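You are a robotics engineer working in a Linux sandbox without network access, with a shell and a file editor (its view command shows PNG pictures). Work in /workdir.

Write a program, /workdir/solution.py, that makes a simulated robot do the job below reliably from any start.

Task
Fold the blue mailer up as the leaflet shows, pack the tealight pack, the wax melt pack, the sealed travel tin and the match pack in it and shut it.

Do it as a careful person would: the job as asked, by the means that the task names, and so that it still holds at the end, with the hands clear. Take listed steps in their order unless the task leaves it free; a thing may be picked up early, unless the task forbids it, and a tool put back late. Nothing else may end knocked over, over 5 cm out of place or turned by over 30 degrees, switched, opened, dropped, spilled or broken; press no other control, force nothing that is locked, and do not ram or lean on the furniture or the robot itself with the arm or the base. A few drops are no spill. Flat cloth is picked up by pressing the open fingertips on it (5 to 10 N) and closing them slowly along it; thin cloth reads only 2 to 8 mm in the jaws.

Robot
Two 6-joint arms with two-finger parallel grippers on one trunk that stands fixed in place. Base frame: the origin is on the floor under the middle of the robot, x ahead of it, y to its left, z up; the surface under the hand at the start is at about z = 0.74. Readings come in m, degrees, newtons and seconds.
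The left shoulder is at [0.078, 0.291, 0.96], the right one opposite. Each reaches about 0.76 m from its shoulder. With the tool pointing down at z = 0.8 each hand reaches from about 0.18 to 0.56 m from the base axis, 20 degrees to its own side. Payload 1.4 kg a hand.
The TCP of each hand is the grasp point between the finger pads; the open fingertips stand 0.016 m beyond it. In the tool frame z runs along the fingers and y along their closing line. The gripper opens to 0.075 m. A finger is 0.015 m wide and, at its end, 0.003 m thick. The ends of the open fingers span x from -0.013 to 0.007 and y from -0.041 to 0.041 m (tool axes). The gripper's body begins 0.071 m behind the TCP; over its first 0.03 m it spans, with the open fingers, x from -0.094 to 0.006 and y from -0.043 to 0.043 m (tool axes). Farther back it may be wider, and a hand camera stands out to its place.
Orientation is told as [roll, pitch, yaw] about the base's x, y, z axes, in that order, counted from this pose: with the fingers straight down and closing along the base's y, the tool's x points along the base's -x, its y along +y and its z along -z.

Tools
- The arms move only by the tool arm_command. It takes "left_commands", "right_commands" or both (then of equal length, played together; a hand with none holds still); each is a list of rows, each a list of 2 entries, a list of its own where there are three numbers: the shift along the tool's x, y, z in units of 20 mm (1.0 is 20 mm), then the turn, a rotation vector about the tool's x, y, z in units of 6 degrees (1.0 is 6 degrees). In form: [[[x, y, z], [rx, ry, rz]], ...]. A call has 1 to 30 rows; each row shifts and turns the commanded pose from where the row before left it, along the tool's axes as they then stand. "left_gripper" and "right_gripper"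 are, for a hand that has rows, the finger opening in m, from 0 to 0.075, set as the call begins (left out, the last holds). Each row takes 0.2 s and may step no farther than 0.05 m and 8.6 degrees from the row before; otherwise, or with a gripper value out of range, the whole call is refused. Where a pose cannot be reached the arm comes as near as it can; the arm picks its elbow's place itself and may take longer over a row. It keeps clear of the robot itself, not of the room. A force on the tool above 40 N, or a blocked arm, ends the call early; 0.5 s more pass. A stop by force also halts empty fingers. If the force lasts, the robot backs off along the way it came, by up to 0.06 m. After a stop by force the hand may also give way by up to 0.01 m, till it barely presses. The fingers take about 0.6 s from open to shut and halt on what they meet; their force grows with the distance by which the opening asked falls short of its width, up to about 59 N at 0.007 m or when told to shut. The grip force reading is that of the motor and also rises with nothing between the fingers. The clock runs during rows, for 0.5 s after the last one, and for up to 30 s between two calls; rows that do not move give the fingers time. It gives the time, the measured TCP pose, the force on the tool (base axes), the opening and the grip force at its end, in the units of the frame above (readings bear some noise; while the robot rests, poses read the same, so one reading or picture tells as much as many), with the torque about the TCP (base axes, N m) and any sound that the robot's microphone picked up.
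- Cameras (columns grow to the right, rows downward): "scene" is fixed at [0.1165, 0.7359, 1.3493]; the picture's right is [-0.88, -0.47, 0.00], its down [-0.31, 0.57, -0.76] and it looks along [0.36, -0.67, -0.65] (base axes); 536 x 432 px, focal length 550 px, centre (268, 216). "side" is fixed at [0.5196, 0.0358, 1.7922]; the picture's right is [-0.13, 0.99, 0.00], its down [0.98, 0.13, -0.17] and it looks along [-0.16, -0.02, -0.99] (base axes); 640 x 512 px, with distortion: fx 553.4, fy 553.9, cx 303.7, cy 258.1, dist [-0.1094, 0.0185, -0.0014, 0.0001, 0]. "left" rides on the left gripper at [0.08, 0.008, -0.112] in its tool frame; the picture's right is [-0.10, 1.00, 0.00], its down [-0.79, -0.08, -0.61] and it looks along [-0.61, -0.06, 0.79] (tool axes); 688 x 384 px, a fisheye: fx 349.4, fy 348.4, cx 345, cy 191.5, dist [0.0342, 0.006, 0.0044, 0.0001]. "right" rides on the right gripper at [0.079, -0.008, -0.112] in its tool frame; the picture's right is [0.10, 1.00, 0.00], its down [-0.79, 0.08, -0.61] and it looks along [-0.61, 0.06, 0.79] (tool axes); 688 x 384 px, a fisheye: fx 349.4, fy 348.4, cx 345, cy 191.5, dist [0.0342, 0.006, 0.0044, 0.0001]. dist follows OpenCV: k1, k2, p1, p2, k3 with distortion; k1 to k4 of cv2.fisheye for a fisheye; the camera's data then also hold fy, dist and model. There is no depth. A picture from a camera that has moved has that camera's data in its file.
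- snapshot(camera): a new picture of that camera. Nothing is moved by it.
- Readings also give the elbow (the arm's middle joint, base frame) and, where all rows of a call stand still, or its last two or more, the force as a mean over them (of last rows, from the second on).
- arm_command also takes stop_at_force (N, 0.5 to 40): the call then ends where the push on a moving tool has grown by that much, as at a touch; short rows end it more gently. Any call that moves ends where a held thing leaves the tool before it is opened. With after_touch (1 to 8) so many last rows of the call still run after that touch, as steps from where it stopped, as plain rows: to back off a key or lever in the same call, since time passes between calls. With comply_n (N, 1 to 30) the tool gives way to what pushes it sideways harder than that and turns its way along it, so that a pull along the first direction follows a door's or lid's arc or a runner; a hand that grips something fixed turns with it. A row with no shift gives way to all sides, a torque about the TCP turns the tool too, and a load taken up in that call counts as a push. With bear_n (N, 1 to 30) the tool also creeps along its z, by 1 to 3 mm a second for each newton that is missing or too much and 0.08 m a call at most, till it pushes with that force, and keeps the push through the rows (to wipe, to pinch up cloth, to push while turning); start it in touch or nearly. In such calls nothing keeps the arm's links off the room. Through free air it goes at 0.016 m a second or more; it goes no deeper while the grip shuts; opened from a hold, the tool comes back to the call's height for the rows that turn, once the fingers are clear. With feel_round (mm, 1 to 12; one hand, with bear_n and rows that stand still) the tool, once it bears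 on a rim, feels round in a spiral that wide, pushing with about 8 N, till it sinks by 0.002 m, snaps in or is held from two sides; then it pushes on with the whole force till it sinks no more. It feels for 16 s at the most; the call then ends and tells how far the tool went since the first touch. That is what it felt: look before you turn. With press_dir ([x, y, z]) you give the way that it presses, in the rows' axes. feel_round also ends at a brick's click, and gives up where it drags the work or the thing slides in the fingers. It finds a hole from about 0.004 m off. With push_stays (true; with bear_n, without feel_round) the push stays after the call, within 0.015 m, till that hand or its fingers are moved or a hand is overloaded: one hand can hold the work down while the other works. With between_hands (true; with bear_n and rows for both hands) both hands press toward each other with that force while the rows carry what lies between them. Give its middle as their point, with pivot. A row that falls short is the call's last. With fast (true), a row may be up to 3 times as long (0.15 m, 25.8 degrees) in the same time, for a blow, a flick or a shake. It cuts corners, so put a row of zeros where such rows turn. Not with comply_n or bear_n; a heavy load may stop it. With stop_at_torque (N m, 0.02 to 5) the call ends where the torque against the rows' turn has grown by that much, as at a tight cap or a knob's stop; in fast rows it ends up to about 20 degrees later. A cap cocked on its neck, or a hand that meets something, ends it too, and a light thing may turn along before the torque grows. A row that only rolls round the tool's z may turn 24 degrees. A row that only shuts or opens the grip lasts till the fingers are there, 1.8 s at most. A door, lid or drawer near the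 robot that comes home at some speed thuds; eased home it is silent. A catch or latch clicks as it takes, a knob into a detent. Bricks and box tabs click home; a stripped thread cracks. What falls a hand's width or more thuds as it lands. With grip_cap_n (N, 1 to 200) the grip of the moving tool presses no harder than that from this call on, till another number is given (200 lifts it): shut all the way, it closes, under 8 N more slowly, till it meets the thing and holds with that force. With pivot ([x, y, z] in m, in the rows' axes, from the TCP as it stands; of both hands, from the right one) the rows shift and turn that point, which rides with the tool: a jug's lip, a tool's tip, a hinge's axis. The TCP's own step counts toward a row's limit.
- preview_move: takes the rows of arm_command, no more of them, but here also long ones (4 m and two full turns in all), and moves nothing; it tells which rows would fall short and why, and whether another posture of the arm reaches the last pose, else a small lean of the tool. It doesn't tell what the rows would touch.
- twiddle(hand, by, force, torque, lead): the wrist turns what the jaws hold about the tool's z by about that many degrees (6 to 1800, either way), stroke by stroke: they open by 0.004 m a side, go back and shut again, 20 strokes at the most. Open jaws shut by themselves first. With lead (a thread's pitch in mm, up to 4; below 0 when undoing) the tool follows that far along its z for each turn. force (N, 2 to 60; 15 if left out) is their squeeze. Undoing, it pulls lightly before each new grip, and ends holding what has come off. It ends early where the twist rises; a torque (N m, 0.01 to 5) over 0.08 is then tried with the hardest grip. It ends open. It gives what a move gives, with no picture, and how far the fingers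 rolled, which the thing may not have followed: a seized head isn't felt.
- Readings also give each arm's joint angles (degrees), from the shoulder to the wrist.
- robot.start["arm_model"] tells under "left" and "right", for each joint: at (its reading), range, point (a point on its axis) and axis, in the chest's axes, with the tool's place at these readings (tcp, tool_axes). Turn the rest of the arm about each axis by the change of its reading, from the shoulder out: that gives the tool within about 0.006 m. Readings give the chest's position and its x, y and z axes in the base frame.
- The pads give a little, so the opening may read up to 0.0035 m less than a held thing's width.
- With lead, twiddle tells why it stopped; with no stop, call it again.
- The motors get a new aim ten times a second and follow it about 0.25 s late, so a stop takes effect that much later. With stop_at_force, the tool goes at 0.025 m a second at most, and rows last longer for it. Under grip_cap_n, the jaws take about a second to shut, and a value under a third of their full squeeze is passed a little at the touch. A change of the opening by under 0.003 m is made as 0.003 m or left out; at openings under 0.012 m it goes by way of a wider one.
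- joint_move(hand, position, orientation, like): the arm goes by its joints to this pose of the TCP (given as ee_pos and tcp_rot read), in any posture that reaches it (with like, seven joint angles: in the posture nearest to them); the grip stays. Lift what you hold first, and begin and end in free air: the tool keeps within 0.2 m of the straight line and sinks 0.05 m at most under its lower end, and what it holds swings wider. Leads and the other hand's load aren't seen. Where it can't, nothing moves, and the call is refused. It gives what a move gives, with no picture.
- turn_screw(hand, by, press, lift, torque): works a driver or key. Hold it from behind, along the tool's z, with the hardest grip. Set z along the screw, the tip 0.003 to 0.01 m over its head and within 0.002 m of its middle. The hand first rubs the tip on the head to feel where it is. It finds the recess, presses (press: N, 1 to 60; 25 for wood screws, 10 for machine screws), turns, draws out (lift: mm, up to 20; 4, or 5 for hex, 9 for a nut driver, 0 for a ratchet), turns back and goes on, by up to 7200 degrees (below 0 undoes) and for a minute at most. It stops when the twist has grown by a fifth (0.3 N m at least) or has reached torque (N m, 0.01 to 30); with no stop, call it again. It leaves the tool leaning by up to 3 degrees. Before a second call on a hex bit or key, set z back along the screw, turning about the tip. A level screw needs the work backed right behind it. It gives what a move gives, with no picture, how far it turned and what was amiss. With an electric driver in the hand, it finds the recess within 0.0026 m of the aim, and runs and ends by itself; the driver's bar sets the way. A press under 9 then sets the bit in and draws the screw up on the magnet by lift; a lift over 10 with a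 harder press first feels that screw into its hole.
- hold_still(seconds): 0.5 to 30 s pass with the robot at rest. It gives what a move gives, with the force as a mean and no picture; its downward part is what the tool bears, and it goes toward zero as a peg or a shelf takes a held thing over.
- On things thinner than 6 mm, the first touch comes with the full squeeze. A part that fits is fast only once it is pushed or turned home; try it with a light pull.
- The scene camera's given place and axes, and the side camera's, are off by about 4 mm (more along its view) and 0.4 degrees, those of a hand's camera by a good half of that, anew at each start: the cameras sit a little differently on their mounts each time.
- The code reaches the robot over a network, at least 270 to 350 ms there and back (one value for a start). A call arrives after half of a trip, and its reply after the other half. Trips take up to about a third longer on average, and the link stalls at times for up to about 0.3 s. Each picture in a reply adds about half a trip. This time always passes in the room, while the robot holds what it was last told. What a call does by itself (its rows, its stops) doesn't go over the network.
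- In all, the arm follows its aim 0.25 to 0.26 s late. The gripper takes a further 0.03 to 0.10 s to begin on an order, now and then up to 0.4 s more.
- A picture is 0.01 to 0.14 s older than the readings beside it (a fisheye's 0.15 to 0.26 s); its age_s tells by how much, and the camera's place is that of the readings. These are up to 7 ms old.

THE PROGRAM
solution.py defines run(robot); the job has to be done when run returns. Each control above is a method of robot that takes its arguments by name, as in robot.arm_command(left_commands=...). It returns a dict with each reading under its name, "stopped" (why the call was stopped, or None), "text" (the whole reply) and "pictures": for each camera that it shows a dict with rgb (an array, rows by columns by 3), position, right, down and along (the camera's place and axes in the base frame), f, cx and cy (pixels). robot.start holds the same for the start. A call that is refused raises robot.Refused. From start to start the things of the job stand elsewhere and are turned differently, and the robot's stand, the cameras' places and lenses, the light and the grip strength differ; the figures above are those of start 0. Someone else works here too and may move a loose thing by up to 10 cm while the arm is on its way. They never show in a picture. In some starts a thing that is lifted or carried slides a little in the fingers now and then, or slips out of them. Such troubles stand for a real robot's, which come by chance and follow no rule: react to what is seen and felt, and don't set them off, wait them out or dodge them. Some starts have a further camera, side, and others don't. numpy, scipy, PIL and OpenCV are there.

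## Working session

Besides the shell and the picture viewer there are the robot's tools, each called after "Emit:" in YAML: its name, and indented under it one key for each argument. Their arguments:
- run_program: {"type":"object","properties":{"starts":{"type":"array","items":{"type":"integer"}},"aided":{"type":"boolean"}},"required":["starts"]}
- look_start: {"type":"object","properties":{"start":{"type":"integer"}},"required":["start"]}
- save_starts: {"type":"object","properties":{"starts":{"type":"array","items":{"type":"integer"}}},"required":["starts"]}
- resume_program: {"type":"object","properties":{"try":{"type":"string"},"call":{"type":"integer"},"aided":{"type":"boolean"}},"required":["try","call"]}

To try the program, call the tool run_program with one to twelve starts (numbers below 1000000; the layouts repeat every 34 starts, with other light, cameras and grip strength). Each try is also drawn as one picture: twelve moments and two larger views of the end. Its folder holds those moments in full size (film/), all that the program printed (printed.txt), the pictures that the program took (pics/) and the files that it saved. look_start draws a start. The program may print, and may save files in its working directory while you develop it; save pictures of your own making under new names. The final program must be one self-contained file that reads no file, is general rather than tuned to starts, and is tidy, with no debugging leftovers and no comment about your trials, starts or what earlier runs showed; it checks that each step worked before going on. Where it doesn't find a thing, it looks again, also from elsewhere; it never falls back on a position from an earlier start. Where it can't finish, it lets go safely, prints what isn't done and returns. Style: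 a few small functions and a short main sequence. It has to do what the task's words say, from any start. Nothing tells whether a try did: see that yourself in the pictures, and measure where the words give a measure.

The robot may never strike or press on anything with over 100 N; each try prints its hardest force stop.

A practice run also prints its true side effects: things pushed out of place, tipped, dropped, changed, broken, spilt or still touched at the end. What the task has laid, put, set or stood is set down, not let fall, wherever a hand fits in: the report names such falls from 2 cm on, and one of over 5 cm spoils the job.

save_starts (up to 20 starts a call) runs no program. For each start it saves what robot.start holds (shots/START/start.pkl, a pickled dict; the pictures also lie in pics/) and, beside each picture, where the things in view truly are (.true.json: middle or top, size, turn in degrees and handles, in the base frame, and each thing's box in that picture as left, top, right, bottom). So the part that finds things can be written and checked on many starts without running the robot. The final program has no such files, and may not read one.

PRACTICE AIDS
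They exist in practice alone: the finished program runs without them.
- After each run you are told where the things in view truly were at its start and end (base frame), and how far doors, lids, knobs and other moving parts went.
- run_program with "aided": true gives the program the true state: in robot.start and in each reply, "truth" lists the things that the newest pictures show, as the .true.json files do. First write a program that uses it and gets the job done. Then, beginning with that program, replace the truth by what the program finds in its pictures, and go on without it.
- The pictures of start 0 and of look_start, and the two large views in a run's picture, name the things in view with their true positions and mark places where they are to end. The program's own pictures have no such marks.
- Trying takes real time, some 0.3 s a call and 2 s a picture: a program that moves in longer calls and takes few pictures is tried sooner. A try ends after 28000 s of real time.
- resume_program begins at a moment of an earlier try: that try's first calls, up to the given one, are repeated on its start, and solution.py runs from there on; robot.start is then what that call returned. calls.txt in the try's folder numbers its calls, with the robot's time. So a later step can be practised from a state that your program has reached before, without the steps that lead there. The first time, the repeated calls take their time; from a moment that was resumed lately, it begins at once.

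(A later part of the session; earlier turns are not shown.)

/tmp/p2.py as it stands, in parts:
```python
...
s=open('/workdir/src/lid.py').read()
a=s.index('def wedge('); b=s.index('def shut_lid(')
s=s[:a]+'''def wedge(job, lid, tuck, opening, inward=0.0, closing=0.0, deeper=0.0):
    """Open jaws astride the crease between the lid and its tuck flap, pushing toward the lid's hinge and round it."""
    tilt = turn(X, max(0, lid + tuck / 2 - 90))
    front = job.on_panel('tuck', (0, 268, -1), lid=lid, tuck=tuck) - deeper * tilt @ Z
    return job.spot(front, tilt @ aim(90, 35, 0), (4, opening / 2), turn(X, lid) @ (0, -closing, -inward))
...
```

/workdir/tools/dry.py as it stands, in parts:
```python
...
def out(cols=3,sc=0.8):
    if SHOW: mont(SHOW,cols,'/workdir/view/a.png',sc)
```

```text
truly, parts that move: blue mailer left inner wall turns from 90 (shut) to 0 (open) degrees: 0 at the start, 0 to 111.2 on the way, 98.6 at the end; blue mailer left wall top turns from 90 (shut) to 0 (open) degrees: 0 at the start, 0 to 99 on the way, 80.5 at the end; blue mailer left front ear turns from 90 (shut) to 0 (open) degrees: -0 at the start, -9 to 167.7 on the way, 89.5 at the end; blue mailer left outer wall turns from 90 (shut) to 0 (open) degrees: -0 at the start, -0 to 90.6 on the way, 89.6 at the end; blue mailer right back ear turns from 90 (shut) to 0 (open) degrees: 0 at the start, -26.8 to 172 on the way, 89.5 at the end; blue mailer right lid wing turns from 90 (shut) to 0 (open) degrees: 0 at the start, 0 to 172 on the way, 91.2 at the end; blue mailer right wall top turns from 90 (shut) to 0 (open) degrees: 0 at the start, 0 to 98.6 on the way, 80.9 at the end; blue mailer right inner wall turns from 90 (shut) to 0 (open) degrees: 0 at the start, 0 to 111.3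 on the way, 98.3 at the end

start 37: the program ran to its end; ended at 938 s after 515 calls; force stops 0; side effects: none; picture: runs/073_start37/film.png
truly, at the start (base frame, m): blue mailer middle [0.454, -0.006, 0.741], turned -91.0 degrees; tealight pack middle [0.342, 0.173, 0.749], turned 23.0 degrees; blue mailer inside top [0.458, -0.006, 0.743], turned -91.0 degrees; wax melt pack middle [0.633, 0.259, 0.749], turned -49.0 degrees; sealed travel tin middle [0.413, -0.314, 0.75], turned -1.0 degrees; match pack middle [0.582, -0.28, 0.748], turned 88.0 degrees; blue votive cup middle [0.44, -0.56, 0.766], turned -90.0 degrees; blue mailer left front ear middle [0.369, 0.111, 0.741], turned to -0.0 degrees (shut 90.0, open 0.0); green votive cup middle [0.44, -0.66, 0.766], turned -90.0 degrees; blue mailer left outer wall middle [0.456, 0.117, 0.741], turned to -0.0 degrees (shut 90.0, open 0.0); blue mailer front wall middle [0.367, -0.005, 0.741], turned to 0.0 degrees (shut 90.0, open 0.0); blue mailer left wall top middle [0.457, 0.149, 0.741], turned to 0.0 degrees (shut 90.0, open 0.0); blue mailer left inner wall middle [0.457, 0.181, 0.741], turned to 0.0 degrees (shut 90.0, open 0.0); white votive cup middle [0.54, -0.56, 0.766], turned -90.0 degrees; red votive cup middle [0.54, -0.66, 0.766], turned -90.0 degrees; blue mailer left back ear middle [0.543, 0.109, 0.741], turned to 0.0 degrees (shut 90.0, open 0.0)
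truly, at the end (base frame, m): blue mailer left wall top middle [0.416, 0.087, 0.8], turned to 80.7 degrees (shut 90.0, open 0.0); blue mailer right wall top middle [0.423, -0.093, 0.8], turned to 80.9 degrees (shut 90.0, open 0.0); blue mailer left outer wall middle [0.416, 0.09, 0.771], turned to 89.6 degrees (shut 90.0, open 0.0); blue mailer right outer wall middle [0.423, -0.097, 0.771], turned to 89.6 degrees (shut 90.0, open 0.0); blue mailer left inner wall middle [0.416, 0.083, 0.772], turned to 98.5 degrees (shut 90.0, open 0.0); blue mailer right inner wall middle [0.423, -0.09, 0.772], turned to 98.3 degrees (shut 90.0, open 0.0); blue mailer right lid wing middle [0.422, -0.085, 0.776], turned to 90.9 degrees (shut 90.0, open 0.0); blue votive cup middle [0.44, -0.56, 0.766], turned -90.0 degrees; blue mailer front wall middle [0.36, -0.005, 0.77], turned to 89.1 degrees (shut 90.0, open 0.0); blue mailer tuck flap middle [0.363, -0.005, 0.769], turned to 88.6 degrees (shut 90.0, open 0.0); blue mailer lid middle [0.42, -0.003, 0.797], turned to 91.0 degrees (shut 90.0, open 0.0); white votive cup middle [0.54, -0.56, 0.766], turned -90.0 degrees; green votive cup middle [0.44, -0.66, 0.766], turned -90.0 degrees; blue mailer back wall middle [0.478, -0.001, 0.771], turned to 91.3 degrees (shut 90.0, open 0.0); red votive cup middle [0.54, -0.66, 0.766], turned -90.0 degrees
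truly, parts that move: blue mailer left front ear turns from 90 (shut) to 0 (open) degrees: -0 at the start, -23.7 to 166.1 on the way, 89.5 at the end; blue mailer left outer wall turns from 90 (shut) to 0 (open) degrees: -0 at the start, -0 to 90.6 on the way, 89.6 at the end; blue mailer front wall turns from 90 (shut) to 0 (open) degrees: 0 at the start, 0 to 145.2 on the way, 89.1 at the end; blue mailer left wall top turns from 90 (shut) to 0 (open) degrees: 0 at the start, 0 to 99 on the way, 80.7 at the end; blue mailer left inner wall turns from 90 (shut) to 0 (open) degrees: 0 at the start, 0 to 111.2 on the way, 98.5 at the end; blue mailer left back ear turns from 90 (shut) to 0 (open) degrees: 0 at the start, -53.5 to 172 on the way, 89.5 at the end; blue mailer right inner wall turns from 90 (shut) to 0 (open) degrees: 0 at the start, 0 to 111 on the way, 98.3 at the end; blue mailer right front ear turns from 90 (shut) to 0 (open) degrees: -0 at the start, -23.7 to 166.9 on the way, 89.5 at the end

start 38: the program ran to its end; ended at 896 s after 499 calls; force stops 0; side effects: none; picture: runs/073_start38/film.png
truly, at the start (base frame, m): blue mailer middle [0.426, 0.05, 0.741], turned -88.0 degrees; tealight pack middle [0.369, 0.321, 0.749], turned 16.0 degrees; blue mailer inside top [0.43, 0.05, 0.743], turned -88.0 degrees; wax melt pack middle [0.477, 0.34, 0.749], turned -47.0 degrees; sealed travel tin middle [0.514, -0.244, 0.75], turned -172.0 degrees; match pack middle [0.483, -0.314, 0.748], turned -15.0 degrees; blue mailer right front ear middle [0.343, -0.069, 0.741], turned to -0.0 degrees (shut 90.0, open 0.0); blue mailer right wall top middle [0.432, -0.105, 0.741], turned to 0.0 degrees (shut 90.0, open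 0.0); blue mailer right inner wall middle [0.433, -0.137, 0.741], turned to 0.0 degrees (shut 90.0, open 0.0); blue mailer right outer wall middle [0.43, -0.073, 0.741], turned to -0.0 degrees (shut 90.0, open 0.0); blue mailer front wall middle [0.338, 0.047, 0.741], turned to 0.0 degrees (shut 90.0, open 0.0); blue mailer right back ear middle [0.517, -0.063, 0.741], turned to 0.0 degrees (shut 90.0, open 0.0); blue mailer back wall middle [0.514, 0.053, 0.741], turned to -0.0 degrees (shut 90.0, open 0.0); blue mailer left front ear middle [0.335, 0.163, 0.741], turned to -0.0 degrees (shut 90.0, open 0.0); blue mailer right lid wing middle [0.605, -0.047, 0.741], turned to 0.0 degrees (shut 90.0, open 0.0); blue mailer left outer wall middle [0.421, 0.172, 0.741], turned to -0.0 degrees (shut 90.0, open 0.0)
truly, at the end (base frame, m): blue votive cup middle [0.39, -0.51, 0.766], turned -90.0 degrees; blue mailer left wall top middle [0.409, 0.1, 0.8], turned to 80.5 degrees (shut 90.0, open 0.0); blue mailer right wall top middle [0.403, -0.08, 0.8], turned to 83.9 degrees (shut 90.0, open 0.0); blue mailer left outer wall middle [0.41, 0.103, 0.771], turned to 89.6 degrees (shut 90.0, open 0.0); blue mailer right outer wall middle [0.403, -0.083, 0.771], turned to 89.5 degrees (shut 90.0, open 0.0); blue mailer left inner wall middle [0.409, 0.096, 0.772], turned to 98.7 degrees (shut 90.0, open 0.0); blue mailer right inner wall middle [0.403, -0.076, 0.772], turned to 95.3 degrees (shut 90.0, open 0.0); blue mailer right lid wing middle [0.403, -0.072, 0.776], turned to 90.9 degrees (shut 90.0, open 0.0); white votive cup middle [0.49, -0.51, 0.766], turned -90.0 degrees; green votive cup middle [0.39, -0.61, 0.766], turned -90.0 degrees; blue mailer front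 wall middle [0.347, 0.012, 0.77], turned to 89.2 degrees (shut 90.0, open 0.0); blue mailer lid middle [0.407, 0.01, 0.797], turned to 91.1 degrees (shut 90.0, open 0.0); red votive cup middle [0.49, -0.61, 0.766], turned -90.0 degrees; blue mailer back wall middle [0.465, 0.008, 0.771], turned to 91.2 degrees (shut 90.0, open 0.0)
truly, parts that move: blue mailer right front ear turns from 90 (shut) to 0 (open) degrees: -0 at the start, -28.4 to 166.7 on the way, 89.5 at the end; blue mailer right wall top turns from 90 (shut) to 0 (open) degrees: 0 at the start, 0 to 99.1 on the way, 83.9 at the end; blue mailer right inner wall turns from 90 (shut) to 0 (open) degrees: 0 at the start, 0 to 111.5 on the way, 95.3 at the end; blue mailer right outer wall turns from 90 (shut) to 0 (open) degrees: -0 at the start, -0 to 90.6 on the way, 89.5 at the end; blue mailer front wall turns from 90 (shut) to 0 (open) degrees: 0 at the start, 0 to 147.2 on the way, 89.2 at the end; blue mailer right back ear turns from 90 (shut) to 0 (open) degrees: 0 at the start, -45.3 to 170.1 on the way, 89.5 at the end; blue mailer back wall turns from 90 (shut) to 0 (open) degrees: -0 at the start, -0 to 151.1 on the way, 91.2 at the end; blue mailer left front ear turns from 90 (shut) to 0 (open) degrees: -0 at the start, -28.4 to 166.6 on the way, 89.5 at the end

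start 39: the program ran to its end; ended at 862 s after 497 calls; force stops 0; side effects: none; picture: runs/073_start39/film.png
truly, at the start (base frame, m): blue mailer middle [0.448, 0.083, 0.741], turned -98.0 degrees; tealight pack middle [0.516, 0.392, 0.749], turned -166.0 degrees; blue mailer inside top [0.452, 0.082, 0.743], turned -98.0 degrees; wax melt pack middle [0.364, 0.372, 0.749], turned -122.0 degrees; sealed travel tin middle [0.518, -0.335, 0.75], turned -115.0 degrees; match pack middle [0.423, -0.184, 0.748], turned 142.0 degrees; blue votive cup middle [0.44, -0.46, 0.766], turned -90.0 degrees; green votive cup middle [0.44, -0.56, 0.766], turned -90.0 degrees; white votive cup middle [0.54, -0.46, 0.766], turned -90.0 degrees; red votive cup middle [0.54, -0.56, 0.766], turned -90.0 degrees; blue mailer left inner wall middle [0.473, 0.268, 0.741], turned to 0.0 degrees (shut 90.0, open 0.0); blue mailer left front ear middle [0.378, 0.21, 0.741], turned to -0.0 degrees (shut 90.0, open 0.0); blue mailer left wall top middle [0.469, 0.236, 0.741], turned to 0.0 degrees (shut 90.0, open 0.0); blue mailer right inner wall middle [0.423, -0.102, 0.741], turned to 0.0 degrees (shut 90.0, open 0.0); blue mailer left outer wall middle [0.465, 0.204, 0.741], turned to -0.0 degrees (shut 90.0, open 0.0)
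truly, at the end (base frame, m): blue votive cup middle [0.44, -0.46, 0.766], turned -90.0 degrees; blue mailer left wall top middle [0.42, 0.094, 0.8], turned to 80.7 degrees (shut 90.0, open 0.0); blue mailer right wall top middle [0.418, -0.087, 0.8], turned to 80.3 degrees (shut 90.0, open 0.0); blue mailer left outer wall middle [0.42, 0.097, 0.771], turned to 89.6 degrees (shut 90.0, open 0.0); blue mailer left inner wall middle [0.42, 0.09, 0.772], turned to 98.5 degrees (shut 90.0, open 0.0); blue mailer right outer wall middle [0.418, -0.09, 0.771], turned to 89.6 degrees (shut 90.0, open 0.0); blue mailer left lid wing middle [0.42, 0.085, 0.776], turned to 91.9 degrees (shut 90.0, open 0.0); blue mailer right inner wall middle [0.418, -0.083, 0.772], turned to 98.9 degrees (shut 90.0, open 0.0); blue mailer right lid wing middle [0.418, -0.078, 0.776], turned to 90.9 degrees (shut 90.0, open 0.0); green votive cup middle [0.44, -0.56, 0.766], turned -90.0 degrees; white votive cup middle [0.54, -0.46, 0.766], turned -90.0 degrees; blue mailer front wall middle [0.359, 0.004, 0.77], turned to 89.2 degrees (shut 90.0, open 0.0); blue mailer lid middle [0.419, 0.003, 0.797], turned to 91.1 degrees (shut 90.0, open 0.0); red votive cup middle [0.54, -0.56, 0.766], turned -90.0 degrees; blue mailer back wall middle [0.477, 0.003, 0.771], turned to 91.2 degrees (shut 90.0, open 0.0)
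truly, parts that move: blue mailer left inner wall turns from 90 (shut) to 0 (open) degrees: 0 at the start, 0 to 106.6 on the way, 98.5 at the end; blue mailer left front ear turns from 90 (shut) to 0 (open) degrees: -0 at the start, -29.7 to 166.8 on the way, 89.5 at the end; blue mailer left wall top turns from 90 (shut) to 0 (open) degrees: 0 at the start, 0 to 99 on the way, 80.7 at the end; blue mailer right inner wall turns from 90 (shut) to 0 (open) degrees: 0 at the start, 0 to 111.1 on the way, 98.9 at the end; blue mailer left outer wall turns from 90 (shut) to 0 (open) degrees: -0 at the start, -0 to 90.6 on the way, 89.6 at the end; blue mailer front wall turns from 90 (shut) to 0 (open) degrees: 0 at the start, 0 to 147.6 on the way, 89.2 at the end; blue mailer right wall top turns from 90 (shut) to 0 (open) degrees: 0 at the start, 0 to 98.5 on the way, 80.3 at the end; blue mailer back wall turns from 90 (shut) to 0 (open) degrees: -0 at the start, -0 to 146 on the way, 91.2 at the end

start 40: the program ran to its end; ended at 811 s after 483 calls; force stops 0; side effects: vt cup white was pushed out of place; picture: runs/073_start40/film.png
truly, at the start (base frame, m): blue mailer middle [0.387, 0.045, 0.741], turned 32.0 degrees; tealight pack middle [0.316, 0.408, 0.749], turned -76.0 degrees; blue mailer inside top [0.385, 0.049, 0.743], turned 32.0 degrees; wax melt pack middle [0.457, 0.42, 0.749], turned 178.0 degrees; sealed travel tin middle [0.224, -0.147, 0.75], turned 100.0 degrees; match pack middle [0.429, -0.24, 0.748], turned -46.0 degrees; blue mailer lid middle [0.295, 0.194, 0.741], turned to -0.0 degrees (shut 90.0, open 0.0); blue mailer left wall top middle [0.256, -0.036, 0.741], turned to 0.0 degrees (shut 90.0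, open 0.0); blue mailer right lid wing middle [0.382, 0.249, 0.741], turned to 0.0 degrees (shut 90.0, open 0.0); blue mailer left outer wall middle [0.283, -0.019, 0.741], turned to -0.0 degrees (shut 90.0, open 0.0); blue mailer left inner wall middle [0.229, -0.053, 0.741], turned to 0.0 degrees (shut 90.0, open 0.0); blue mailer tuck flap middle [0.252, 0.264, 0.741], turned to -0.0 degrees (shut 90.0, open 0.0); blue mailer left front ear middle [0.334, -0.089, 0.741], turned to -0.0 degrees (shut 90.0, open 0.0); blue mailer back wall middle [0.341, 0.12, 0.741], turned to -0.0 degrees (shut 90.0, open 0.0); blue mailer left back ear middle [0.243, 0.058, 0.741], turned to 0.0 degrees (shut 90.0, open 0.0); blue mailer right back ear middle [0.44, 0.18, 0.741], turned to 0.0 degrees (shut 90.0, open 0.0)
truly, at the end (base frame, m): blue mailer middle [0.406, -0.005, 0.741], turned -90.0 degrees; tealight pack middle [0.439, 0.027, 0.752], turned -91.0 degrees; blue mailer inside top [0.41, -0.005, 0.743], turned -90.0 degrees; wax melt pack middle [0.389, 0.025, 0.752], turned 89.0 degrees; sealed travel tin middle [0.435, -0.433, 0.75], turned -154.0 degrees; match pack middle [0.436, -0.353, 0.748], turned -1.0 degrees; blue votive cup middle [0.29, -0.41, 0.766], turned -90.0 degrees; green votive cup middle [0.29, -0.51, 0.766], turned -90.0 degrees; red votive cup middle [0.39, -0.51, 0.766], turned -90.0 degrees; blue mailer right wall top middle [0.406, -0.096, 0.8], turned to 80.9 degrees (shut 90.0, open 0.0); blue mailer right lid wing middle [0.468, -0.109, 0.858], turned to 0.0 degrees (shut 90.0, open 0.0); blue mailer left wall top middle [0.406, 0.085, 0.8], turned to 80.5 degrees (shut 90.0, open 0.0); blue mailer left lid wing middle [0.468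, 0.098, 0.858], turned to 1.3 degrees (shut 90.0, open 0.0); white votive cup middle [0.508, -0.446, 0.766], turned -129.0 degrees; blue mailer right outer wall middle [0.406, -0.099, 0.771], turned to 89.6 degrees (shut 90.0, open 0.0); blue mailer left outer wall middle [0.406, 0.088, 0.771], turned to 89.6 degrees (shut 90.0, open 0.0)
truly, parts that move: blue mailer lid turns from 90 (shut) to 0 (open) degrees: -0 at the start, -10.6 to 38.3 on the way, -2 at the end; blue mailer left wall top turns from 90 (shut) to 0 (open) degrees: 0 at the start, 0 to 98.9 on the way, 80.5 at the end; blue mailer right lid wing turns from 90 (shut) to 0 (open) degrees: 0 at the start, 0 to 0 on the way, 0 at the end; blue mailer left outer wall turns from 90 (shut) to 0 (open) degrees: -0 at the start, -0 to 90.6 on the way, 89.6 at the end; blue mailer left inner wall turns from 90 (shut) to 0 (open) degrees: 0 at the start, 0 to 111.5 on the way, 98.7 at the end; blue mailer tuck flap turns from 90 (shut) to 0 (open) degrees: -0 at the start, -0 to 6.1 on the way, 0.7 at the end; blue mailer left front ear turns from 90 (shut) to 0 (open) degrees: -0 at the start, -32.7 to 166.7 on the way, 89.5 at the end; blue mailer back wall turns from 90 (shut) to 0 (open) degrees: -0 at the start, -0 to 148.6 on the way, 89.4 at the end
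Stopped: the sealed travel tin does not come into the jaws. Not done: pack items, fold flaps, shut lid.

start 41: the program ran to its end; ended at 913 s after 515 calls; force stops 0; side effects: none; picture: runs/073_start41/film.png
truly, at the start (base frame, m): blue mailer middle [0.429, 0.111, 0.741], turned -119.0 degrees; tealight pack middle [0.348, 0.393, 0.749], turned -66.0 degrees; blue mailer inside top [0.433, 0.109, 0.743], turned -119.0 degrees; wax melt pack middle [0.631, 0.335, 0.749], turned -49.0 degrees; sealed travel tin middle [0.519, -0.223, 0.75], turned 86.0 degrees; match pack middle [0.7, -0.176, 0.748], turned -47.0 degrees; blue votive cup middle [0.44, -0.46, 0.766], turned -90.0 degrees; blue mailer front wall middle [0.352, 0.153, 0.741], turned to 0.0 degrees (shut 90.0, open 0.0); blue mailer left front ear middle [0.409, 0.254, 0.741], turned to -0.0 degrees (shut 90.0, open 0.0); green votive cup middle [0.44, -0.56, 0.766], turned -90.0 degrees; blue mailer left outer wall middle [0.488, 0.218, 0.741], turned to -0.0 degrees (shut 90.0, open 0.0); white votive cup middle [0.54, -0.46, 0.766], turned -90.0 degrees; blue mailer right front ear middle [0.297, 0.05, 0.741], turned to -0.0 degrees (shut 90.0, open 0.0); blue mailer left wall top middle [0.503, 0.246, 0.741], turned to 0.0 degrees (shut 90.0, open 0.0); red votive cup middle [0.54, -0.56, 0.766], turned -90.0 degrees; blue mailer left inner wall middle [0.519, 0.274, 0.741], turned to 0.0 degrees (shut 90.0, open 0.0)
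truly, at the end (base frame, m): blue votive cup middle [0.44, -0.46, 0.766], turned -90.0 degrees; blue mailer right wall top middle [0.404, -0.084, 0.8], turned to 81.7 degrees (shut 90.0, open 0.0); blue mailer left wall top middle [0.412, 0.096, 0.8], turned to 80.2 degrees (shut 90.0, open 0.0); blue mailer right outer wall middle [0.403, -0.088, 0.771], turned to 89.6 degrees (shut 90.0, open 0.0); blue mailer left outer wall middle [0.412, 0.099, 0.771], turned to 89.6 degrees (shut 90.0, open 0.0); blue mailer right inner wall middle [0.404, -0.081, 0.772], turned to 97.5 degrees (shut 90.0, open 0.0); blue mailer left inner wall middle [0.412, 0.092, 0.772], turned to 99.0 degrees (shut 90.0, open 0.0); blue mailer right lid wing middle [0.404, -0.076, 0.776], turned to 91.2 degrees (shut 90.0, open 0.0); blue mailer left lid wing middle [0.412, 0.087, 0.776], turned to 90.6 degrees (shut 90.0, open 0.0); green votive cup middle [0.44, -0.56, 0.766], turned -90.0 degrees; white votive cup middle [0.54, -0.46, 0.766], turned -90.0 degrees; blue mailer front wall middle [0.348, 0.009, 0.77], turned to 89.1 degrees (shut 90.0, open 0.0); blue mailer lid middle [0.408, 0.006, 0.797], turned to 91.0 degrees (shut 90.0, open 0.0); red votive cup middle [0.54, -0.56, 0.766], turned -90.0 degrees; blue mailer back wall middle [0.466, 0.003, 0.771], turned to 91.3 degrees (shut 90.0, open 0.0)
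truly, parts that move: blue mailer front wall turns from 90 (shut) to 0 (open) degrees: 0 at the start, 0 to 146.3 on the way, 89.1 at the end; blue mailer left front ear turns from 90 (shut) to 0 (open) degrees: -0 at the start, -27 to 166.6 on the way, 89.5 at the end; blue mailer left outer wall turns from 90 (shut) to 0 (open) degrees: -0 at the start, -0 to 90.6 on the way, 89.6 at the end; blue mailer right front ear turns from 90 (shut) to 0 (open) degrees: -0 at the start, -27 to 168.3 on the way, 89.5 at the end; blue mailer left wall top turns from 90 (shut) to 0 (open) degrees: 0 at the start, 0 to 99 on the way, 80.2 at the end; blue mailer left inner wall turns from 90 (shut) to 0 (open) degrees: 0 at the start, 0 to 111.5 on the way, 99 at the end; blue mailer right inner wall turns from 90 (shut) to 0 (open) degrees: 0 at the start, 0 to 110.5 on the way, 97.5 at the end; blue mailer back wall turns from 90 (shut) to 0 (open) degrees: -0 at the start, -0 to 146.6 on the way, 91.3 at the end

start 42: the program ran to its end; ended at 908 s after 510 calls; force stops 0; side effects: none; picture: runs/073_start42/film.png
truly, at the start (base frame, m): blue mailer middle [0.379, 0.016, 0.741], turned 151.0 degrees; tealight pack middle [0.56, 0.225, 0.749], turned 84.0 degrees; blue mailer inside top [0.377, 0.013, 0.743], turned 151.0 degrees; wax melt pack middle [0.478, 0.338, 0.749], turned 137.0 degrees; sealed travel tin middle [0.572, -0.278, 0.75], turned 31.0 degrees; match pack middle [0.321, -0.416, 0.748], turned 123.0 degrees; blue mailer right front ear middle [0.32, 0.149, 0.741], turned to -0.0 degrees (shut 90.0, open 0.0); blue mailer right outer wall middle [0.272, 0.077, 0.741], turned to -0.0 degrees (shut 90.0, open 0.0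); blue mailer right wall top middle [0.244, 0.092, 0.741], turned to -0.0 degrees (shut 90.0, open 0.0); blue mailer lid middle [0.293, -0.136, 0.741], turned to -0.0 degrees (shut 90.0, open 0.0); blue mailer right inner wall middle [0.216, 0.108, 0.741], turned to -0.0 degrees (shut 90.0, open 0.0); blue mailer front wall middle [0.422, 0.093, 0.741], turned to 0.0 degrees (shut 90.0, open 0.0); blue mailer tuck flap middle [0.252, -0.208, 0.741], turned to -0.0 degrees (shut 90.0, open 0.0); blue mailer right back ear middle [0.235, -0.002, 0.741], turned to -0.0 degrees (shut 90.0, open 0.0); blue mailer left lid wing middle [0.382, -0.187, 0.741], turned to 0.0 degrees (shut 90.0, open 0.0); blue mailer back wall middle [0.335, -0.06, 0.741], turned to -0.0 degrees (shut 90.0, open 0.0)
truly, at the end (base frame, m): blue mailer left wall top middle [0.416, 0.095, 0.8], turned to 80.2 degrees (shut 90.0, open 0.0); blue mailer right wall top middle [0.403, -0.085, 0.8], turned to 82.1 degrees (shut 90.0, open 0.0); blue mailer right outer wall middle [0.402, -0.088, 0.771], turned to 89.6 degrees (shut 90.0, open 0.0); blue mailer left outer wall middle [0.417, 0.099, 0.771], turned to 89.6 degrees (shut 90.0, open 0.0); blue votive cup middle [0.39, -0.56, 0.766], turned -90.0 degrees; blue mailer left inner wall middle [0.416, 0.091, 0.772], turned to 99.0 degrees (shut 90.0, open 0.0); blue mailer right inner wall middle [0.403, -0.081, 0.772], turned to 97.1 degrees (shut 90.0, open 0.0); white votive cup middle [0.49, -0.56, 0.766], turned -90.0 degrees; blue mailer front wall middle [0.35, 0.01, 0.77], turned to 89.3 degrees (shut 90.0, open 0.0); blue mailer tuck flap middle [0.353, 0.01, 0.769], turned to 88.3 degrees (shut 90.0, open 0.0); blue mailer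 lid middle [0.41, 0.005, 0.797], turned to 91.2 degrees (shut 90.0, open 0.0); green votive cup middle [0.39, -0.66, 0.766], turned -90.0 degrees; blue mailer back wall middle [0.468, 0.001, 0.771], turned to 91.1 degrees (shut 90.0, open 0.0); red votive cup middle [0.49, -0.66, 0.766], turned -90.0 degrees
truly, parts that move: blue mailer right front ear turns from 90 (shut) to 0 (open) degrees: -0 at the start, -38.2 to 166.4 on the way, 89.5 at the end; blue mailer right outer wall turns from 90 (shut) to 0 (open) degrees: -0 at the start, -0 to 90.7 on the way, 89.6 at the end; blue mailer right wall top turns from 90 (shut) to 0 (open) degrees: -0 at the start, -0.1 to 98.7 on the way, 82.1 at the end; blue mailer lid turns from 90 (shut) to 0 (open) degrees: -0 at the start, -11.2 to 91.2 on the way, 91.2 at the end; blue mailer right inner wall turns from 90 (shut) to 0 (open) degrees: -0 at the start, -0 to 111.2 on the way, 97.1 at the end; blue mailer front wall turns from 90 (shut) to 0 (open) degrees: 0 at the start, 0 to 149.7 on the way, 89.3 at the end; blue mailer tuck flap turns from 90 (shut) to 0 (open) degrees: -0 at the start, -0 to 125.2 on the way, 88.3 at the end; blue mailer right back ear turns from 90 (shut) to 0 (open) degrees: -0 at the start, -37.7 to 172 on the way, 89.5 at the end

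start 43: the program ran to its end; ended at 862 s after 482 calls; force stops 0; side effects: none; picture: runs/073_start43/film.png
truly, at the start (base frame, m): blue mailer middle [0.388, -0.082, 0.741], turned -102.0 degrees; tealight pack middle [0.548, 0.188, 0.749], turned -55.0 degrees; blue mailer inside top [0.392, -0.083, 0.743], turned -102.0 degrees; wax melt pack middle [0.518, 0.333, 0.749], turned -175.0 degrees; sealed travel tin middle [0.693, -0.228, 0.75], turned 172.0 degrees; match pack middle [0.526, -0.31, 0.748], turned 34.0 degrees; blue mailer right outer wall middle [0.361, -0.201, 0.741], turned to -0.0 degrees (shut 90.0, open 0.0); blue mailer right wall top middle [0.354, -0.233, 0.741], turned to 0.0 degrees (shut 90.0, open 0.0); blue mailer right front ear middle [0.278, -0.176, 0.741], turned to -0.0 degrees (shut 90.0, open 0.0); blue mailer right inner wall middle [0.347, -0.264, 0.741], turned to 0.0 degrees (shut 90.0, open 0.0); blue mailer right back ear middle [0.447, -0.214, 0.741], turned to 0.0 degrees (shut 90.0, open 0.0); blue mailer front wall middle [0.302, -0.063, 0.741], turned to 0.0 degrees (shut 90.0, open 0.0); blue mailer back wall middle [0.474, -0.101, 0.741], turned to -0.0 degrees (shut 90.0, open 0.0); blue mailer left front ear middle [0.328, 0.05, 0.741], turned to -0.0 degrees (shut 90.0, open 0.0); blue mailer left inner wall middle [0.428, 0.101, 0.741], turned to 0.0 degrees (shut 90.0, open 0.0); blue mailer left wall top middle [0.421, 0.07, 0.741], turned to 0.0 degrees (shut 90.0, open 0.0)
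truly, at the end (base frame, m): blue votive cup middle [0.39, -0.51, 0.766], turned -90.0 degrees; blue mailer left wall top middle [0.395, 0.091, 0.8], turned to 80.5 degrees (shut 90.0, open 0.0); blue mailer right wall top middle [0.402, -0.089, 0.8], turned to 80.6 degrees (shut 90.0, open 0.0); blue mailer left outer wall middle [0.395, 0.094, 0.771], turned to 89.6 degrees (shut 90.0, open 0.0); blue mailer left inner wall middle [0.395, 0.087, 0.772], turned to 98.7 degrees (shut 90.0, open 0.0); blue mailer right outer wall middle [0.402, -0.093, 0.771], turned to 89.6 degrees (shut 90.0, open 0.0); blue mailer right inner wall middle [0.402, -0.086, 0.772], turned to 98.6 degrees (shut 90.0, open 0.0); blue mailer right lid wing middle [0.402, -0.081, 0.776], turned to 91.3 degrees (shut 90.0, open 0.0); white votive cup middle [0.49, -0.51, 0.766], turned -90.0 degrees; green votive cup middle [0.39, -0.61, 0.766], turned -90.0 degrees; blue mailer front wall middle [0.339, -0.002, 0.77], turned to 89.1 degrees (shut 90.0, open 0.0); blue mailer lid middle [0.399, 0.001, 0.797], turned to 91.0 degrees (shut 90.0, open 0.0); blue mailer tuck flap middle [0.342, -0.001, 0.769], turned to 88.6 degrees (shut 90.0, open 0.0); red votive cup middle [0.49, -0.61, 0.766], turned -90.0 degrees; blue mailer back wall middle [0.457, 0.003, 0.771], turned to 91.3 degrees (shut 90.0, open 0.0)
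truly, parts that move: blue mailer right outer wall turns from 90 (shut) to 0 (open) degrees: -0 at the start, -0 to 90.6 on the way, 89.6 at the end; blue mailer right wall top turns from 90 (shut) to 0 (open) degrees: 0 at the start, 0 to 98.8 on the way, 80.6 at the end; blue mailer right front ear turns from 90 (shut) to 0 (open) degrees: -0 at the start, -22.2 to 166.6 on the way, 89.5 at the end; blue mailer right inner wall turns from 90 (shut) to 0 (open) degrees: 0 at the start, 0 to 107.7 on the way, 98.6 at the end; blue mailer right back ear turns from 90 (shut) to 0 (open) degrees: 0 at the start, -45.9 to 171.8 on the way, 89.5 at the end; blue mailer front wall turns from 90 (shut) to 0 (open) degrees: 0 at the start, 0 to 144.6 on the way, 89.1 at the end; blue mailer back wall turns from 90 (shut) to 0 (open) degrees: -0 at the start, -0 to 151.2 on the way, 91.3 at the end; blue mailer left front ear turns from 90 (shut) to 0 (open) degrees: -0 at the start, -22.2 to 166.9 on the way, 89.5 at the end

start 52: the program ran to its end; ended at 1009 s after 548 calls; force stops 1, the hardest at 40 N; side effects: none; picture: runs/073_start52/film.png
truly, at the start (base frame, m): blue mailer middle [0.344, 0.045, 0.741], turned 42.0 degrees; tealight pack middle [0.3, 0.426, 0.749], turned 59.0 degrees; blue mailer inside top [0.342, 0.048, 0.743], turned 42.0 degrees; wax melt pack middle [0.381, 0.293, 0.749], turned -101.0 degrees; sealed travel tin middle [0.248, -0.209, 0.75], turned -7.0 degrees; match pack middle [0.458, -0.222, 0.748], turned -156.0 degrees; blue mailer left front ear middle [0.316, -0.097, 0.741], turned to -0.0 degrees (shut 90.0, open 0.0); blue mailer right lid wing middle [0.304, 0.245, 0.741], turned to 0.0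 degrees (shut 90.0, open 0.0); blue mailer left outer wall middle [0.253, -0.037, 0.741], turned to -0.0 degrees (shut 90.0, open 0.0); blue mailer right back ear middle [0.373, 0.187, 0.741], turned to 0.0 degrees (shut 90.0, open 0.0); blue mailer left wall top middle [0.229, -0.058, 0.741], turned to 0.0 degrees (shut 90.0, open 0.0); blue mailer front wall middle [0.403, -0.02, 0.741], turned to 0.0 degrees (shut 90.0, open 0.0); blue mailer left inner wall middle [0.205, -0.08, 0.741], turned to 0.0 degrees (shut 90.0, open 0.0); blue mailer lid middle [0.228, 0.175, 0.741], turned to -0.0 degrees (shut 90.0, open 0.0); blue mailer back wall middle [0.286, 0.111, 0.741], turned to -0.0 degrees (shut 90.0, open 0.0); blue mailer tuck flap middle [0.173, 0.237, 0.741], turned to -0.0 degrees (shut 90.0, open 0.0)
truly, at the end (base frame, m): blue votive cup middle [0.29, -0.46, 0.766], turned -90.0 degrees; white votive cup middle [0.39, -0.46, 0.766], turned -90.0 degrees; green votive cup middle [0.29, -0.56, 0.766], turned -90.0 degrees; blue mailer left wall top middle [0.426, 0.104, 0.8], turned to 80.6 degrees (shut 90.0, open 0.0); red votive cup middle [0.39, -0.56, 0.766], turned -90.0 degrees; blue mailer left outer wall middle [0.426, 0.107, 0.771], turned to 89.6 degrees (shut 90.0, open 0.0); blue mailer left inner wall middle [0.425, 0.1, 0.772], turned to 98.6 degrees (shut 90.0, open 0.0); blue mailer right wall top middle [0.421, -0.076, 0.8], turned to 80.5 degrees (shut 90.0, open 0.0); blue mailer right outer wall middle [0.421, -0.08, 0.771], turned to 89.6 degrees (shut 90.0, open 0.0); blue mailer right inner wall middle [0.421, -0.073, 0.772], turned to 98.6 degrees (shut 90.0, open 0.0); blue mailer front wall middle [0.364, 0.015, 0.77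], turned to 89.2 degrees (shut 90.0, open 0.0); blue mailer tuck flap middle [0.367, 0.015, 0.769], turned to 88.5 degrees (shut 90.0, open 0.0); blue mailer lid middle [0.423, 0.014, 0.797], turned to 91.0 degrees (shut 90.0, open 0.0); blue mailer back wall middle [0.481, 0.012, 0.771], turned to 91.3 degrees (shut 90.0, open 0.0)
truly, parts that move: blue mailer left front ear turns from 90 (shut) to 0 (open) degrees: -0 at the start, -26.8 to 166.6 on the way, 89.5 at the end; blue mailer right lid wing turns from 90 (shut) to 0 (open) degrees: 0 at the start, 0 to 172 on the way, 92.2 at the end; blue mailer left outer wall turns from 90 (shut) to 0 (open) degrees: -0 at the start, -0 to 90.6 on the way, 89.6 at the end; blue mailer right back ear turns from 90 (shut) to 0 (open) degrees: 0 at the start, -47.6 to 172 on the way, 89.5 at the end; blue mailer left wall top turns from 90 (shut) to 0 (open) degrees: 0 at the start, 0 to 98.9 on the way, 80.6 at the end; blue mailer front wall turns from 90 (shut) to 0 (open) degrees: 0 at the start, 0 to 146.4 on the way, 89.2 at the end; blue mailer left inner wall turns from 90 (shut) to 0 (open) degrees: 0 at the start, 0 to 110.7 on the way, 98.6 at the end; blue mailer lid turns from 90 (shut) to 0 (open) degrees: -0 at the start, -15.5 to 91.1 on the way, 91 at the end

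start 51: the program ran to its end; ended at 956 s after 530 calls; force stops 0; side effects: none; picture: runs/073_start51/film.png
truly, at the start (base frame, m): blue mailer middle [0.467, 0.113, 0.741], turned 143.0 degrees; tealight pack middle [0.328, 0.418, 0.749], turned -115.0 degrees; blue mailer inside top [0.465, 0.11, 0.743], turned 143.0 degrees; wax melt pack middle [0.485, 0.424, 0.749], turned -109.0 degrees; sealed travel tin middle [0.529, -0.127, 0.75], turned 118.0 degrees; match pack middle [0.51, -0.228, 0.748], turned -20.0 degrees; blue mailer right inner wall middle [0.317, 0.225, 0.741], turned to 0.0 degrees (shut 90.0, open 0.0); blue mailer right wall top middle [0.343, 0.206, 0.741], turned to 0.0 degrees (shut 90.0, open 0.0); blue votive cup middle [0.39, -0.41, 0.766], turned -90.0 degrees; blue mailer right outer wall middle [0.369, 0.186, 0.741], turned to -0.0 degrees (shut 90.0, open 0.0); green votive cup middle [0.39, -0.51, 0.766], turned -90.0 degrees; blue mailer right front ear middle [0.426, 0.252, 0.741], turned to -0.0 degrees (shut 90.0, open 0.0); blue mailer right back ear middle [0.322, 0.113, 0.741], turned to 0.0 degrees (shut 90.0, open 0.0); white votive cup middle [0.49, -0.41, 0.766], turned -90.0 degrees; red votive cup middle [0.49, -0.51, 0.766], turned -90.0 degrees; blue mailer right lid wing middle [0.279, 0.034, 0.741], turned to 0.0 degrees (shut 90.0, open 0.0)
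truly, at the end (base frame, m): blue votive cup middle [0.39, -0.41, 0.766], turned -90.0 degrees; green votive cup middle [0.39, -0.51, 0.766], turned -90.0 degrees; white votive cup middle [0.49, -0.41, 0.766], turned -90.0 degrees; blue mailer left wall top middle [0.418, 0.099, 0.8], turned to 80.0 degrees (shut 90.0, open 0.0); blue mailer right wall top middle [0.406, -0.081, 0.8], turned to 80.2 degrees (shut 90.0, open 0.0); blue mailer left outer wall middle [0.418, 0.103, 0.771], turned to 89.6 degrees (shut 90.0, open 0.0); blue mailer left inner wall middle [0.418, 0.096, 0.772], turned to 99.2 degrees (shut 90.0, open 0.0); blue mailer right outer wall middle [0.406, -0.084, 0.771], turned to 89.6 degrees (shut 90.0, open 0.0); red votive cup middle [0.49, -0.51, 0.766], turned -90.0 degrees; blue mailer right inner wall middle [0.406, -0.077, 0.772], turned to 99.0 degrees (shut 90.0, open 0.0); blue mailer right lid wing middle [0.407, -0.072, 0.776], turned to 91.1 degrees (shut 90.0, open 0.0); blue mailer front wall middle [0.353, 0.013, 0.77], turned to 89.1 degrees (shut 90.0, open 0.0); blue mailer tuck flap middle [0.356, 0.013, 0.769], turned to 88.6 degrees (shut 90.0, open 0.0); blue mailer lid middle [0.412, 0.009, 0.797], turned to 91.0 degrees (shut 90.0, open 0.0); blue mailer back wall middle [0.47, 0.006, 0.771], turned to 91.3 degrees (shut 90.0, open 0.0)
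truly, parts that move: blue mailer right inner wall turns from 90 (shut) to 0 (open) degrees: 0 at the start, 0 to 110.7 on the way, 99 at the end; blue mailer right wall top turns from 90 (shut) to 0 (open) degrees: 0 at the start, 0 to 98.9 on the way, 80.2 at the end; blue mailer right outer wall turns from 90 (shut) to 0 (open) degrees: -0 at the start, -0 to 90.7 on the way, 89.6 at the end; blue mailer right front ear turns from 90 (shut) to 0 (open) degrees: -0 at the start, -27 to 166.5 on the way, 89.5 at the end; blue mailer right back ear turns from 90 (shut) to 0 (open) degrees: 0 at the start, -33.2 to 172 on the way, 89.5 at the end; blue mailer right lid wing turns from 90 (shut) to 0 (open) degrees: 0 at the start, 0 to 172 on the way, 91.1 at the end; blue mailer tuck flap turns from 90 (shut) to 0 (open) degrees: -0 at the start, -0 to 127.3 on the way, 88.6 at the end; blue mailer front wall turns from 90 (shut) to 0 (open) degrees: 0 at the start, 0 to 146.5 on the way, 89.1 at the end
```

```bash
cd /workdir
ls runs/073_start40 runs/073_start40/pics | head -60; ls runs/073_start40/pics | wc -l; cat runs/073_start40/printed.txt; ls runs/073_start40/film
```

```text
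runs/073_start40:
calls.txt
film
film.png
pics
printed.txt
solution.py

runs/073_start40/pics:
000_left.json
000_left.png
000_right.json
000_right.png
000_scene.json
000_scene.png
000_side.json
000_side.png
002_scene.json
002_scene.png
003_side.json
003_side.png
004_left.json
004_left.png
005_right.json
005_right.png
007_left.json
007_left.png
010_left.json
010_left.png
012_left.json
012_left.png
015_left.json
015_left.png
017_left.json
017_left.png
020_left.json
020_left.png
024_right.json
024_right.png
026_right.json
026_right.png
029_right.json
029_right.png
031_right.json
031_right.png
034_right.json
034_right.png
036_right.json
036_right.png
040_left.json
040_left.png
041_right.json
041_right.png
043_left.json
043_left.png
046_left.json
046_left.png
048_right.json
048_right.png
060_right.json
300
Stopped: the sealed travel tin does not come into the jaws. Not done: pack items, fold flaps, shut lid.
00_0s.png
01_45s.png
02_104s.png
03_169s.png
04_233s.png
05_312s.png
06_397s.png
07_458s.png
08_521s.png
09_612s.png
10_735s.png
11_811s.png
```

View /workdir/runs/073_start40/film.png

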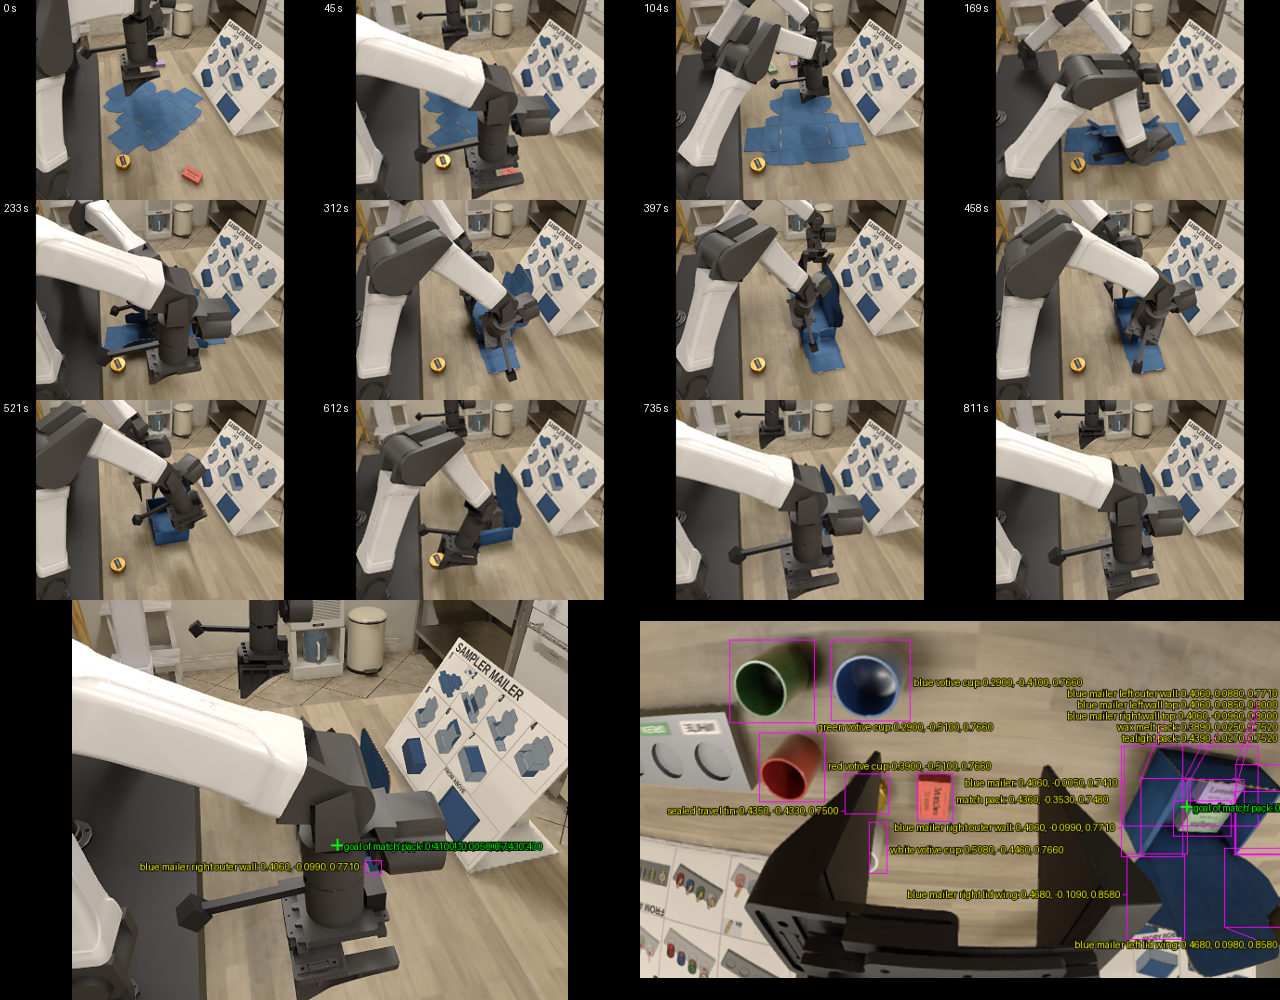

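```bash
cd /workdir; awk '$2>595' runs/073_start40/calls.txt | awk '{printf "%s:%s:%s ", $1,$2,substr($4,1,4)}' | cut -c1-2600; echo; cat > tools/pics.py <<'E'
"""pics.py cols scale RUN.START first last [camera] -> montage of the program's pictures by call number"""
import sys,glob,cv2,numpy as np,json,os
cols,sc=int(sys.argv[1]),float(sys.argv[2]); r,s=sys.argv[3].split('.'); a,b=int(sys.argv[4]),int(sys.argv[5]); cam=sys.argv[6] if len(sys.argv)>6 else ''
d='/workdir/runs/%03d_start%s/pics/'%(int(r),s); ims=[]
for f in sorted(glob.glob(d+'*%s.png'%cam)):
    n=int(os.path.basename(f).split('_')[0])
    if a<=n<=b:
        im=cv2.resize(cv2.imread(f),None,fx=sc,fy=sc,interpolation=cv2.INTER_AREA); cv2.putText(im,os.path.basename(f)[:-4],(4,16),0,0.55,(0,0,255),2); ims.append(im)
h,w=max(i.shape[0] for i in ims),max(i.shape[1] for i in ims)
ims=[cv2.copyMakeBorder(i,0,h-i.shape[0],0,w-i.shape[1],0) for i in ims]; ims+=[ims[0]*0]*(-len(ims)%cols)
cv2.imwrite('/workdir/view/a.png',np.vstack([np.hstack(ims[k:k+cols]) for k in range(0,len(ims),cols)])); print(len(ims))
E
ls runs/073_start40/pics | grep png | tail -42 | tr '\n' ' '
```

```text
333:595.1:arm_ 334:598.3:arm_ 335:600.4:arm_ 336:600.6:snap 337:603.8:arm_ 338:604.1:snap 339:606.5:arm_ 340:610.5:arm_ 341:611.9:arm_ 342:616.2:arm_ 343:618.8:arm_ 344:620.4:arm_ 345:622.0:arm_ 346:623.6:arm_ 347:623.9:snap 348:627.7:arm_ 349:628.0:snap 350:629.2:arm_ 351:631.5:arm_ 352:631.8:snap 353:634.3:arm_ 354:634.5:snap 355:637.0:arm_ 356:637.3:snap 357:639.9:arm_ 358:640.1:snap 359:642.2:arm_ 360:642.5:snap 361:644.8:arm_ 362:645.0:snap 363:647.1:arm_ 364:647.4:snap 365:649.8:arm_ 366:651.4:arm_ 367:652.4:arm_ 368:652.7:snap 369:655.1:arm_ 370:656.7:arm_ 371:657.7:arm_ 372:658.0:snap 373:660.4:arm_ 374:662.0:arm_ 375:663.0:arm_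 376:663.3:snap 377:665.7:arm_ 378:667.3:arm_ 379:668.7:arm_ 380:670.1:arm_ 381:673.5:arm_ 382:675.6:arm_ 383:676.6:join 384:677.6:arm_ 385:678.7:join 386:679.0:snap 387:679.4:snap 388:679.8:snap 389:680.3:snap 390:682.0:arm_ 391:685.3:arm_ 392:685.5:snap 393:686.0:snap 394:686.4:snap 395:688.6:arm_ 396:690.4:arm_ 397:691.8:arm_ 398:692.8:arm_ 399:694.4:arm_ 400:696.4:arm_ 401:696.7:snap 402:697.1:snap 403:697.6:snap 404:701.5:arm_ 405:703.5:arm_ 406:703.8:snap 407:706.2:arm_ 408:707.8:arm_ 409:708.9:arm_ 410:709.1:snap 411:711.6:arm_ 412:713.2:arm_ 413:714.2:arm_ 414:714.5:snap 415:716.9:arm_ 416:718.5:arm_ 417:719.5:arm_ 418:719.8:snap 419:722.2:arm_ 420:723.8:arm_ 421:725.3:arm_ 422:726.7:arm_ 423:730.1:arm_ 424:732.2:arm_ 425:733.3:join 426:734.3:arm_ 427:735.3:join 428:735.6:snap 429:736.0:snap 430:736.5:snap 431:736.9:snap 432:738.9:arm_ 433:741.3:arm_ 434:741.6:snap 435:744.0:arm_ 436:745.6:arm_ 437:746.7:arm_ 438:747.0:snap 439:749.4:arm_ 440:751.0:arm_ 441:752.0:arm_ 442:752.3:snap 443:754.7:arm_ 444:756.3:arm_ 445:757.4:arm_ 446:757.7:snap 447:760.0:arm_ 448:761.6:arm_ 449:763.0:arm_ 450:764.5:arm_ 451:767.9:arm_ 452:769.9:arm_ 453:770.9:join 454:772.0:arm_ 455:773.0:join 456:773.3:snap 457:773.7:snap 458:774.1:snap 459:774.6:snap 460:776.8:arm_ 461:779.1:arm_ 462:779.4:snap 463:781.7:arm_ 464:783.4:arm_ 465:784.4:arm_ 466:784.7:snap 467:787.1:arm_ 468:788.7:arm_ 469:789.8:arm_ 470:790.1:snap 471:792.5:arm_ 472:794.1:arm_ 473:795.1:arm_ 474:795.4:snap 475:797.8:arm_ 476:799.4:arm_ 477:800.8:arm_ 478:802.2:arm_ 479:805.6:arm_ 480:807.7:arm_ 481:808.7:join 482:809.8:arm_ 483:810.8:join 

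384_right.png 386_right.png 389_right.png 391_right.png 393_right.png 395_right.png 397_right.png 400_right.png 402_right.png 406_right.png 410_right.png 414_right.png 424_left.png 426_right.png 427_scene.png 428_side.png 431_left.png 432_right.png 433_scene.png 440_left.png 441_right.png 442_scene.png 445_right.png 449_right.png 453_right.png 457_right.png 468_left.png 469_right.png 470_scene.png 471_side.png 474_right.png 478_right.png 482_right.png 486_right.png 496_left.png 497_right.png 498_scene.png 499_side.png 502_right.png 506_right.png 510_right.png 514_right.png 
```

```bash
cd /workdir; python3 tools/pics.py 4 0.6 73.40 362 414 right
```

```text
16
```

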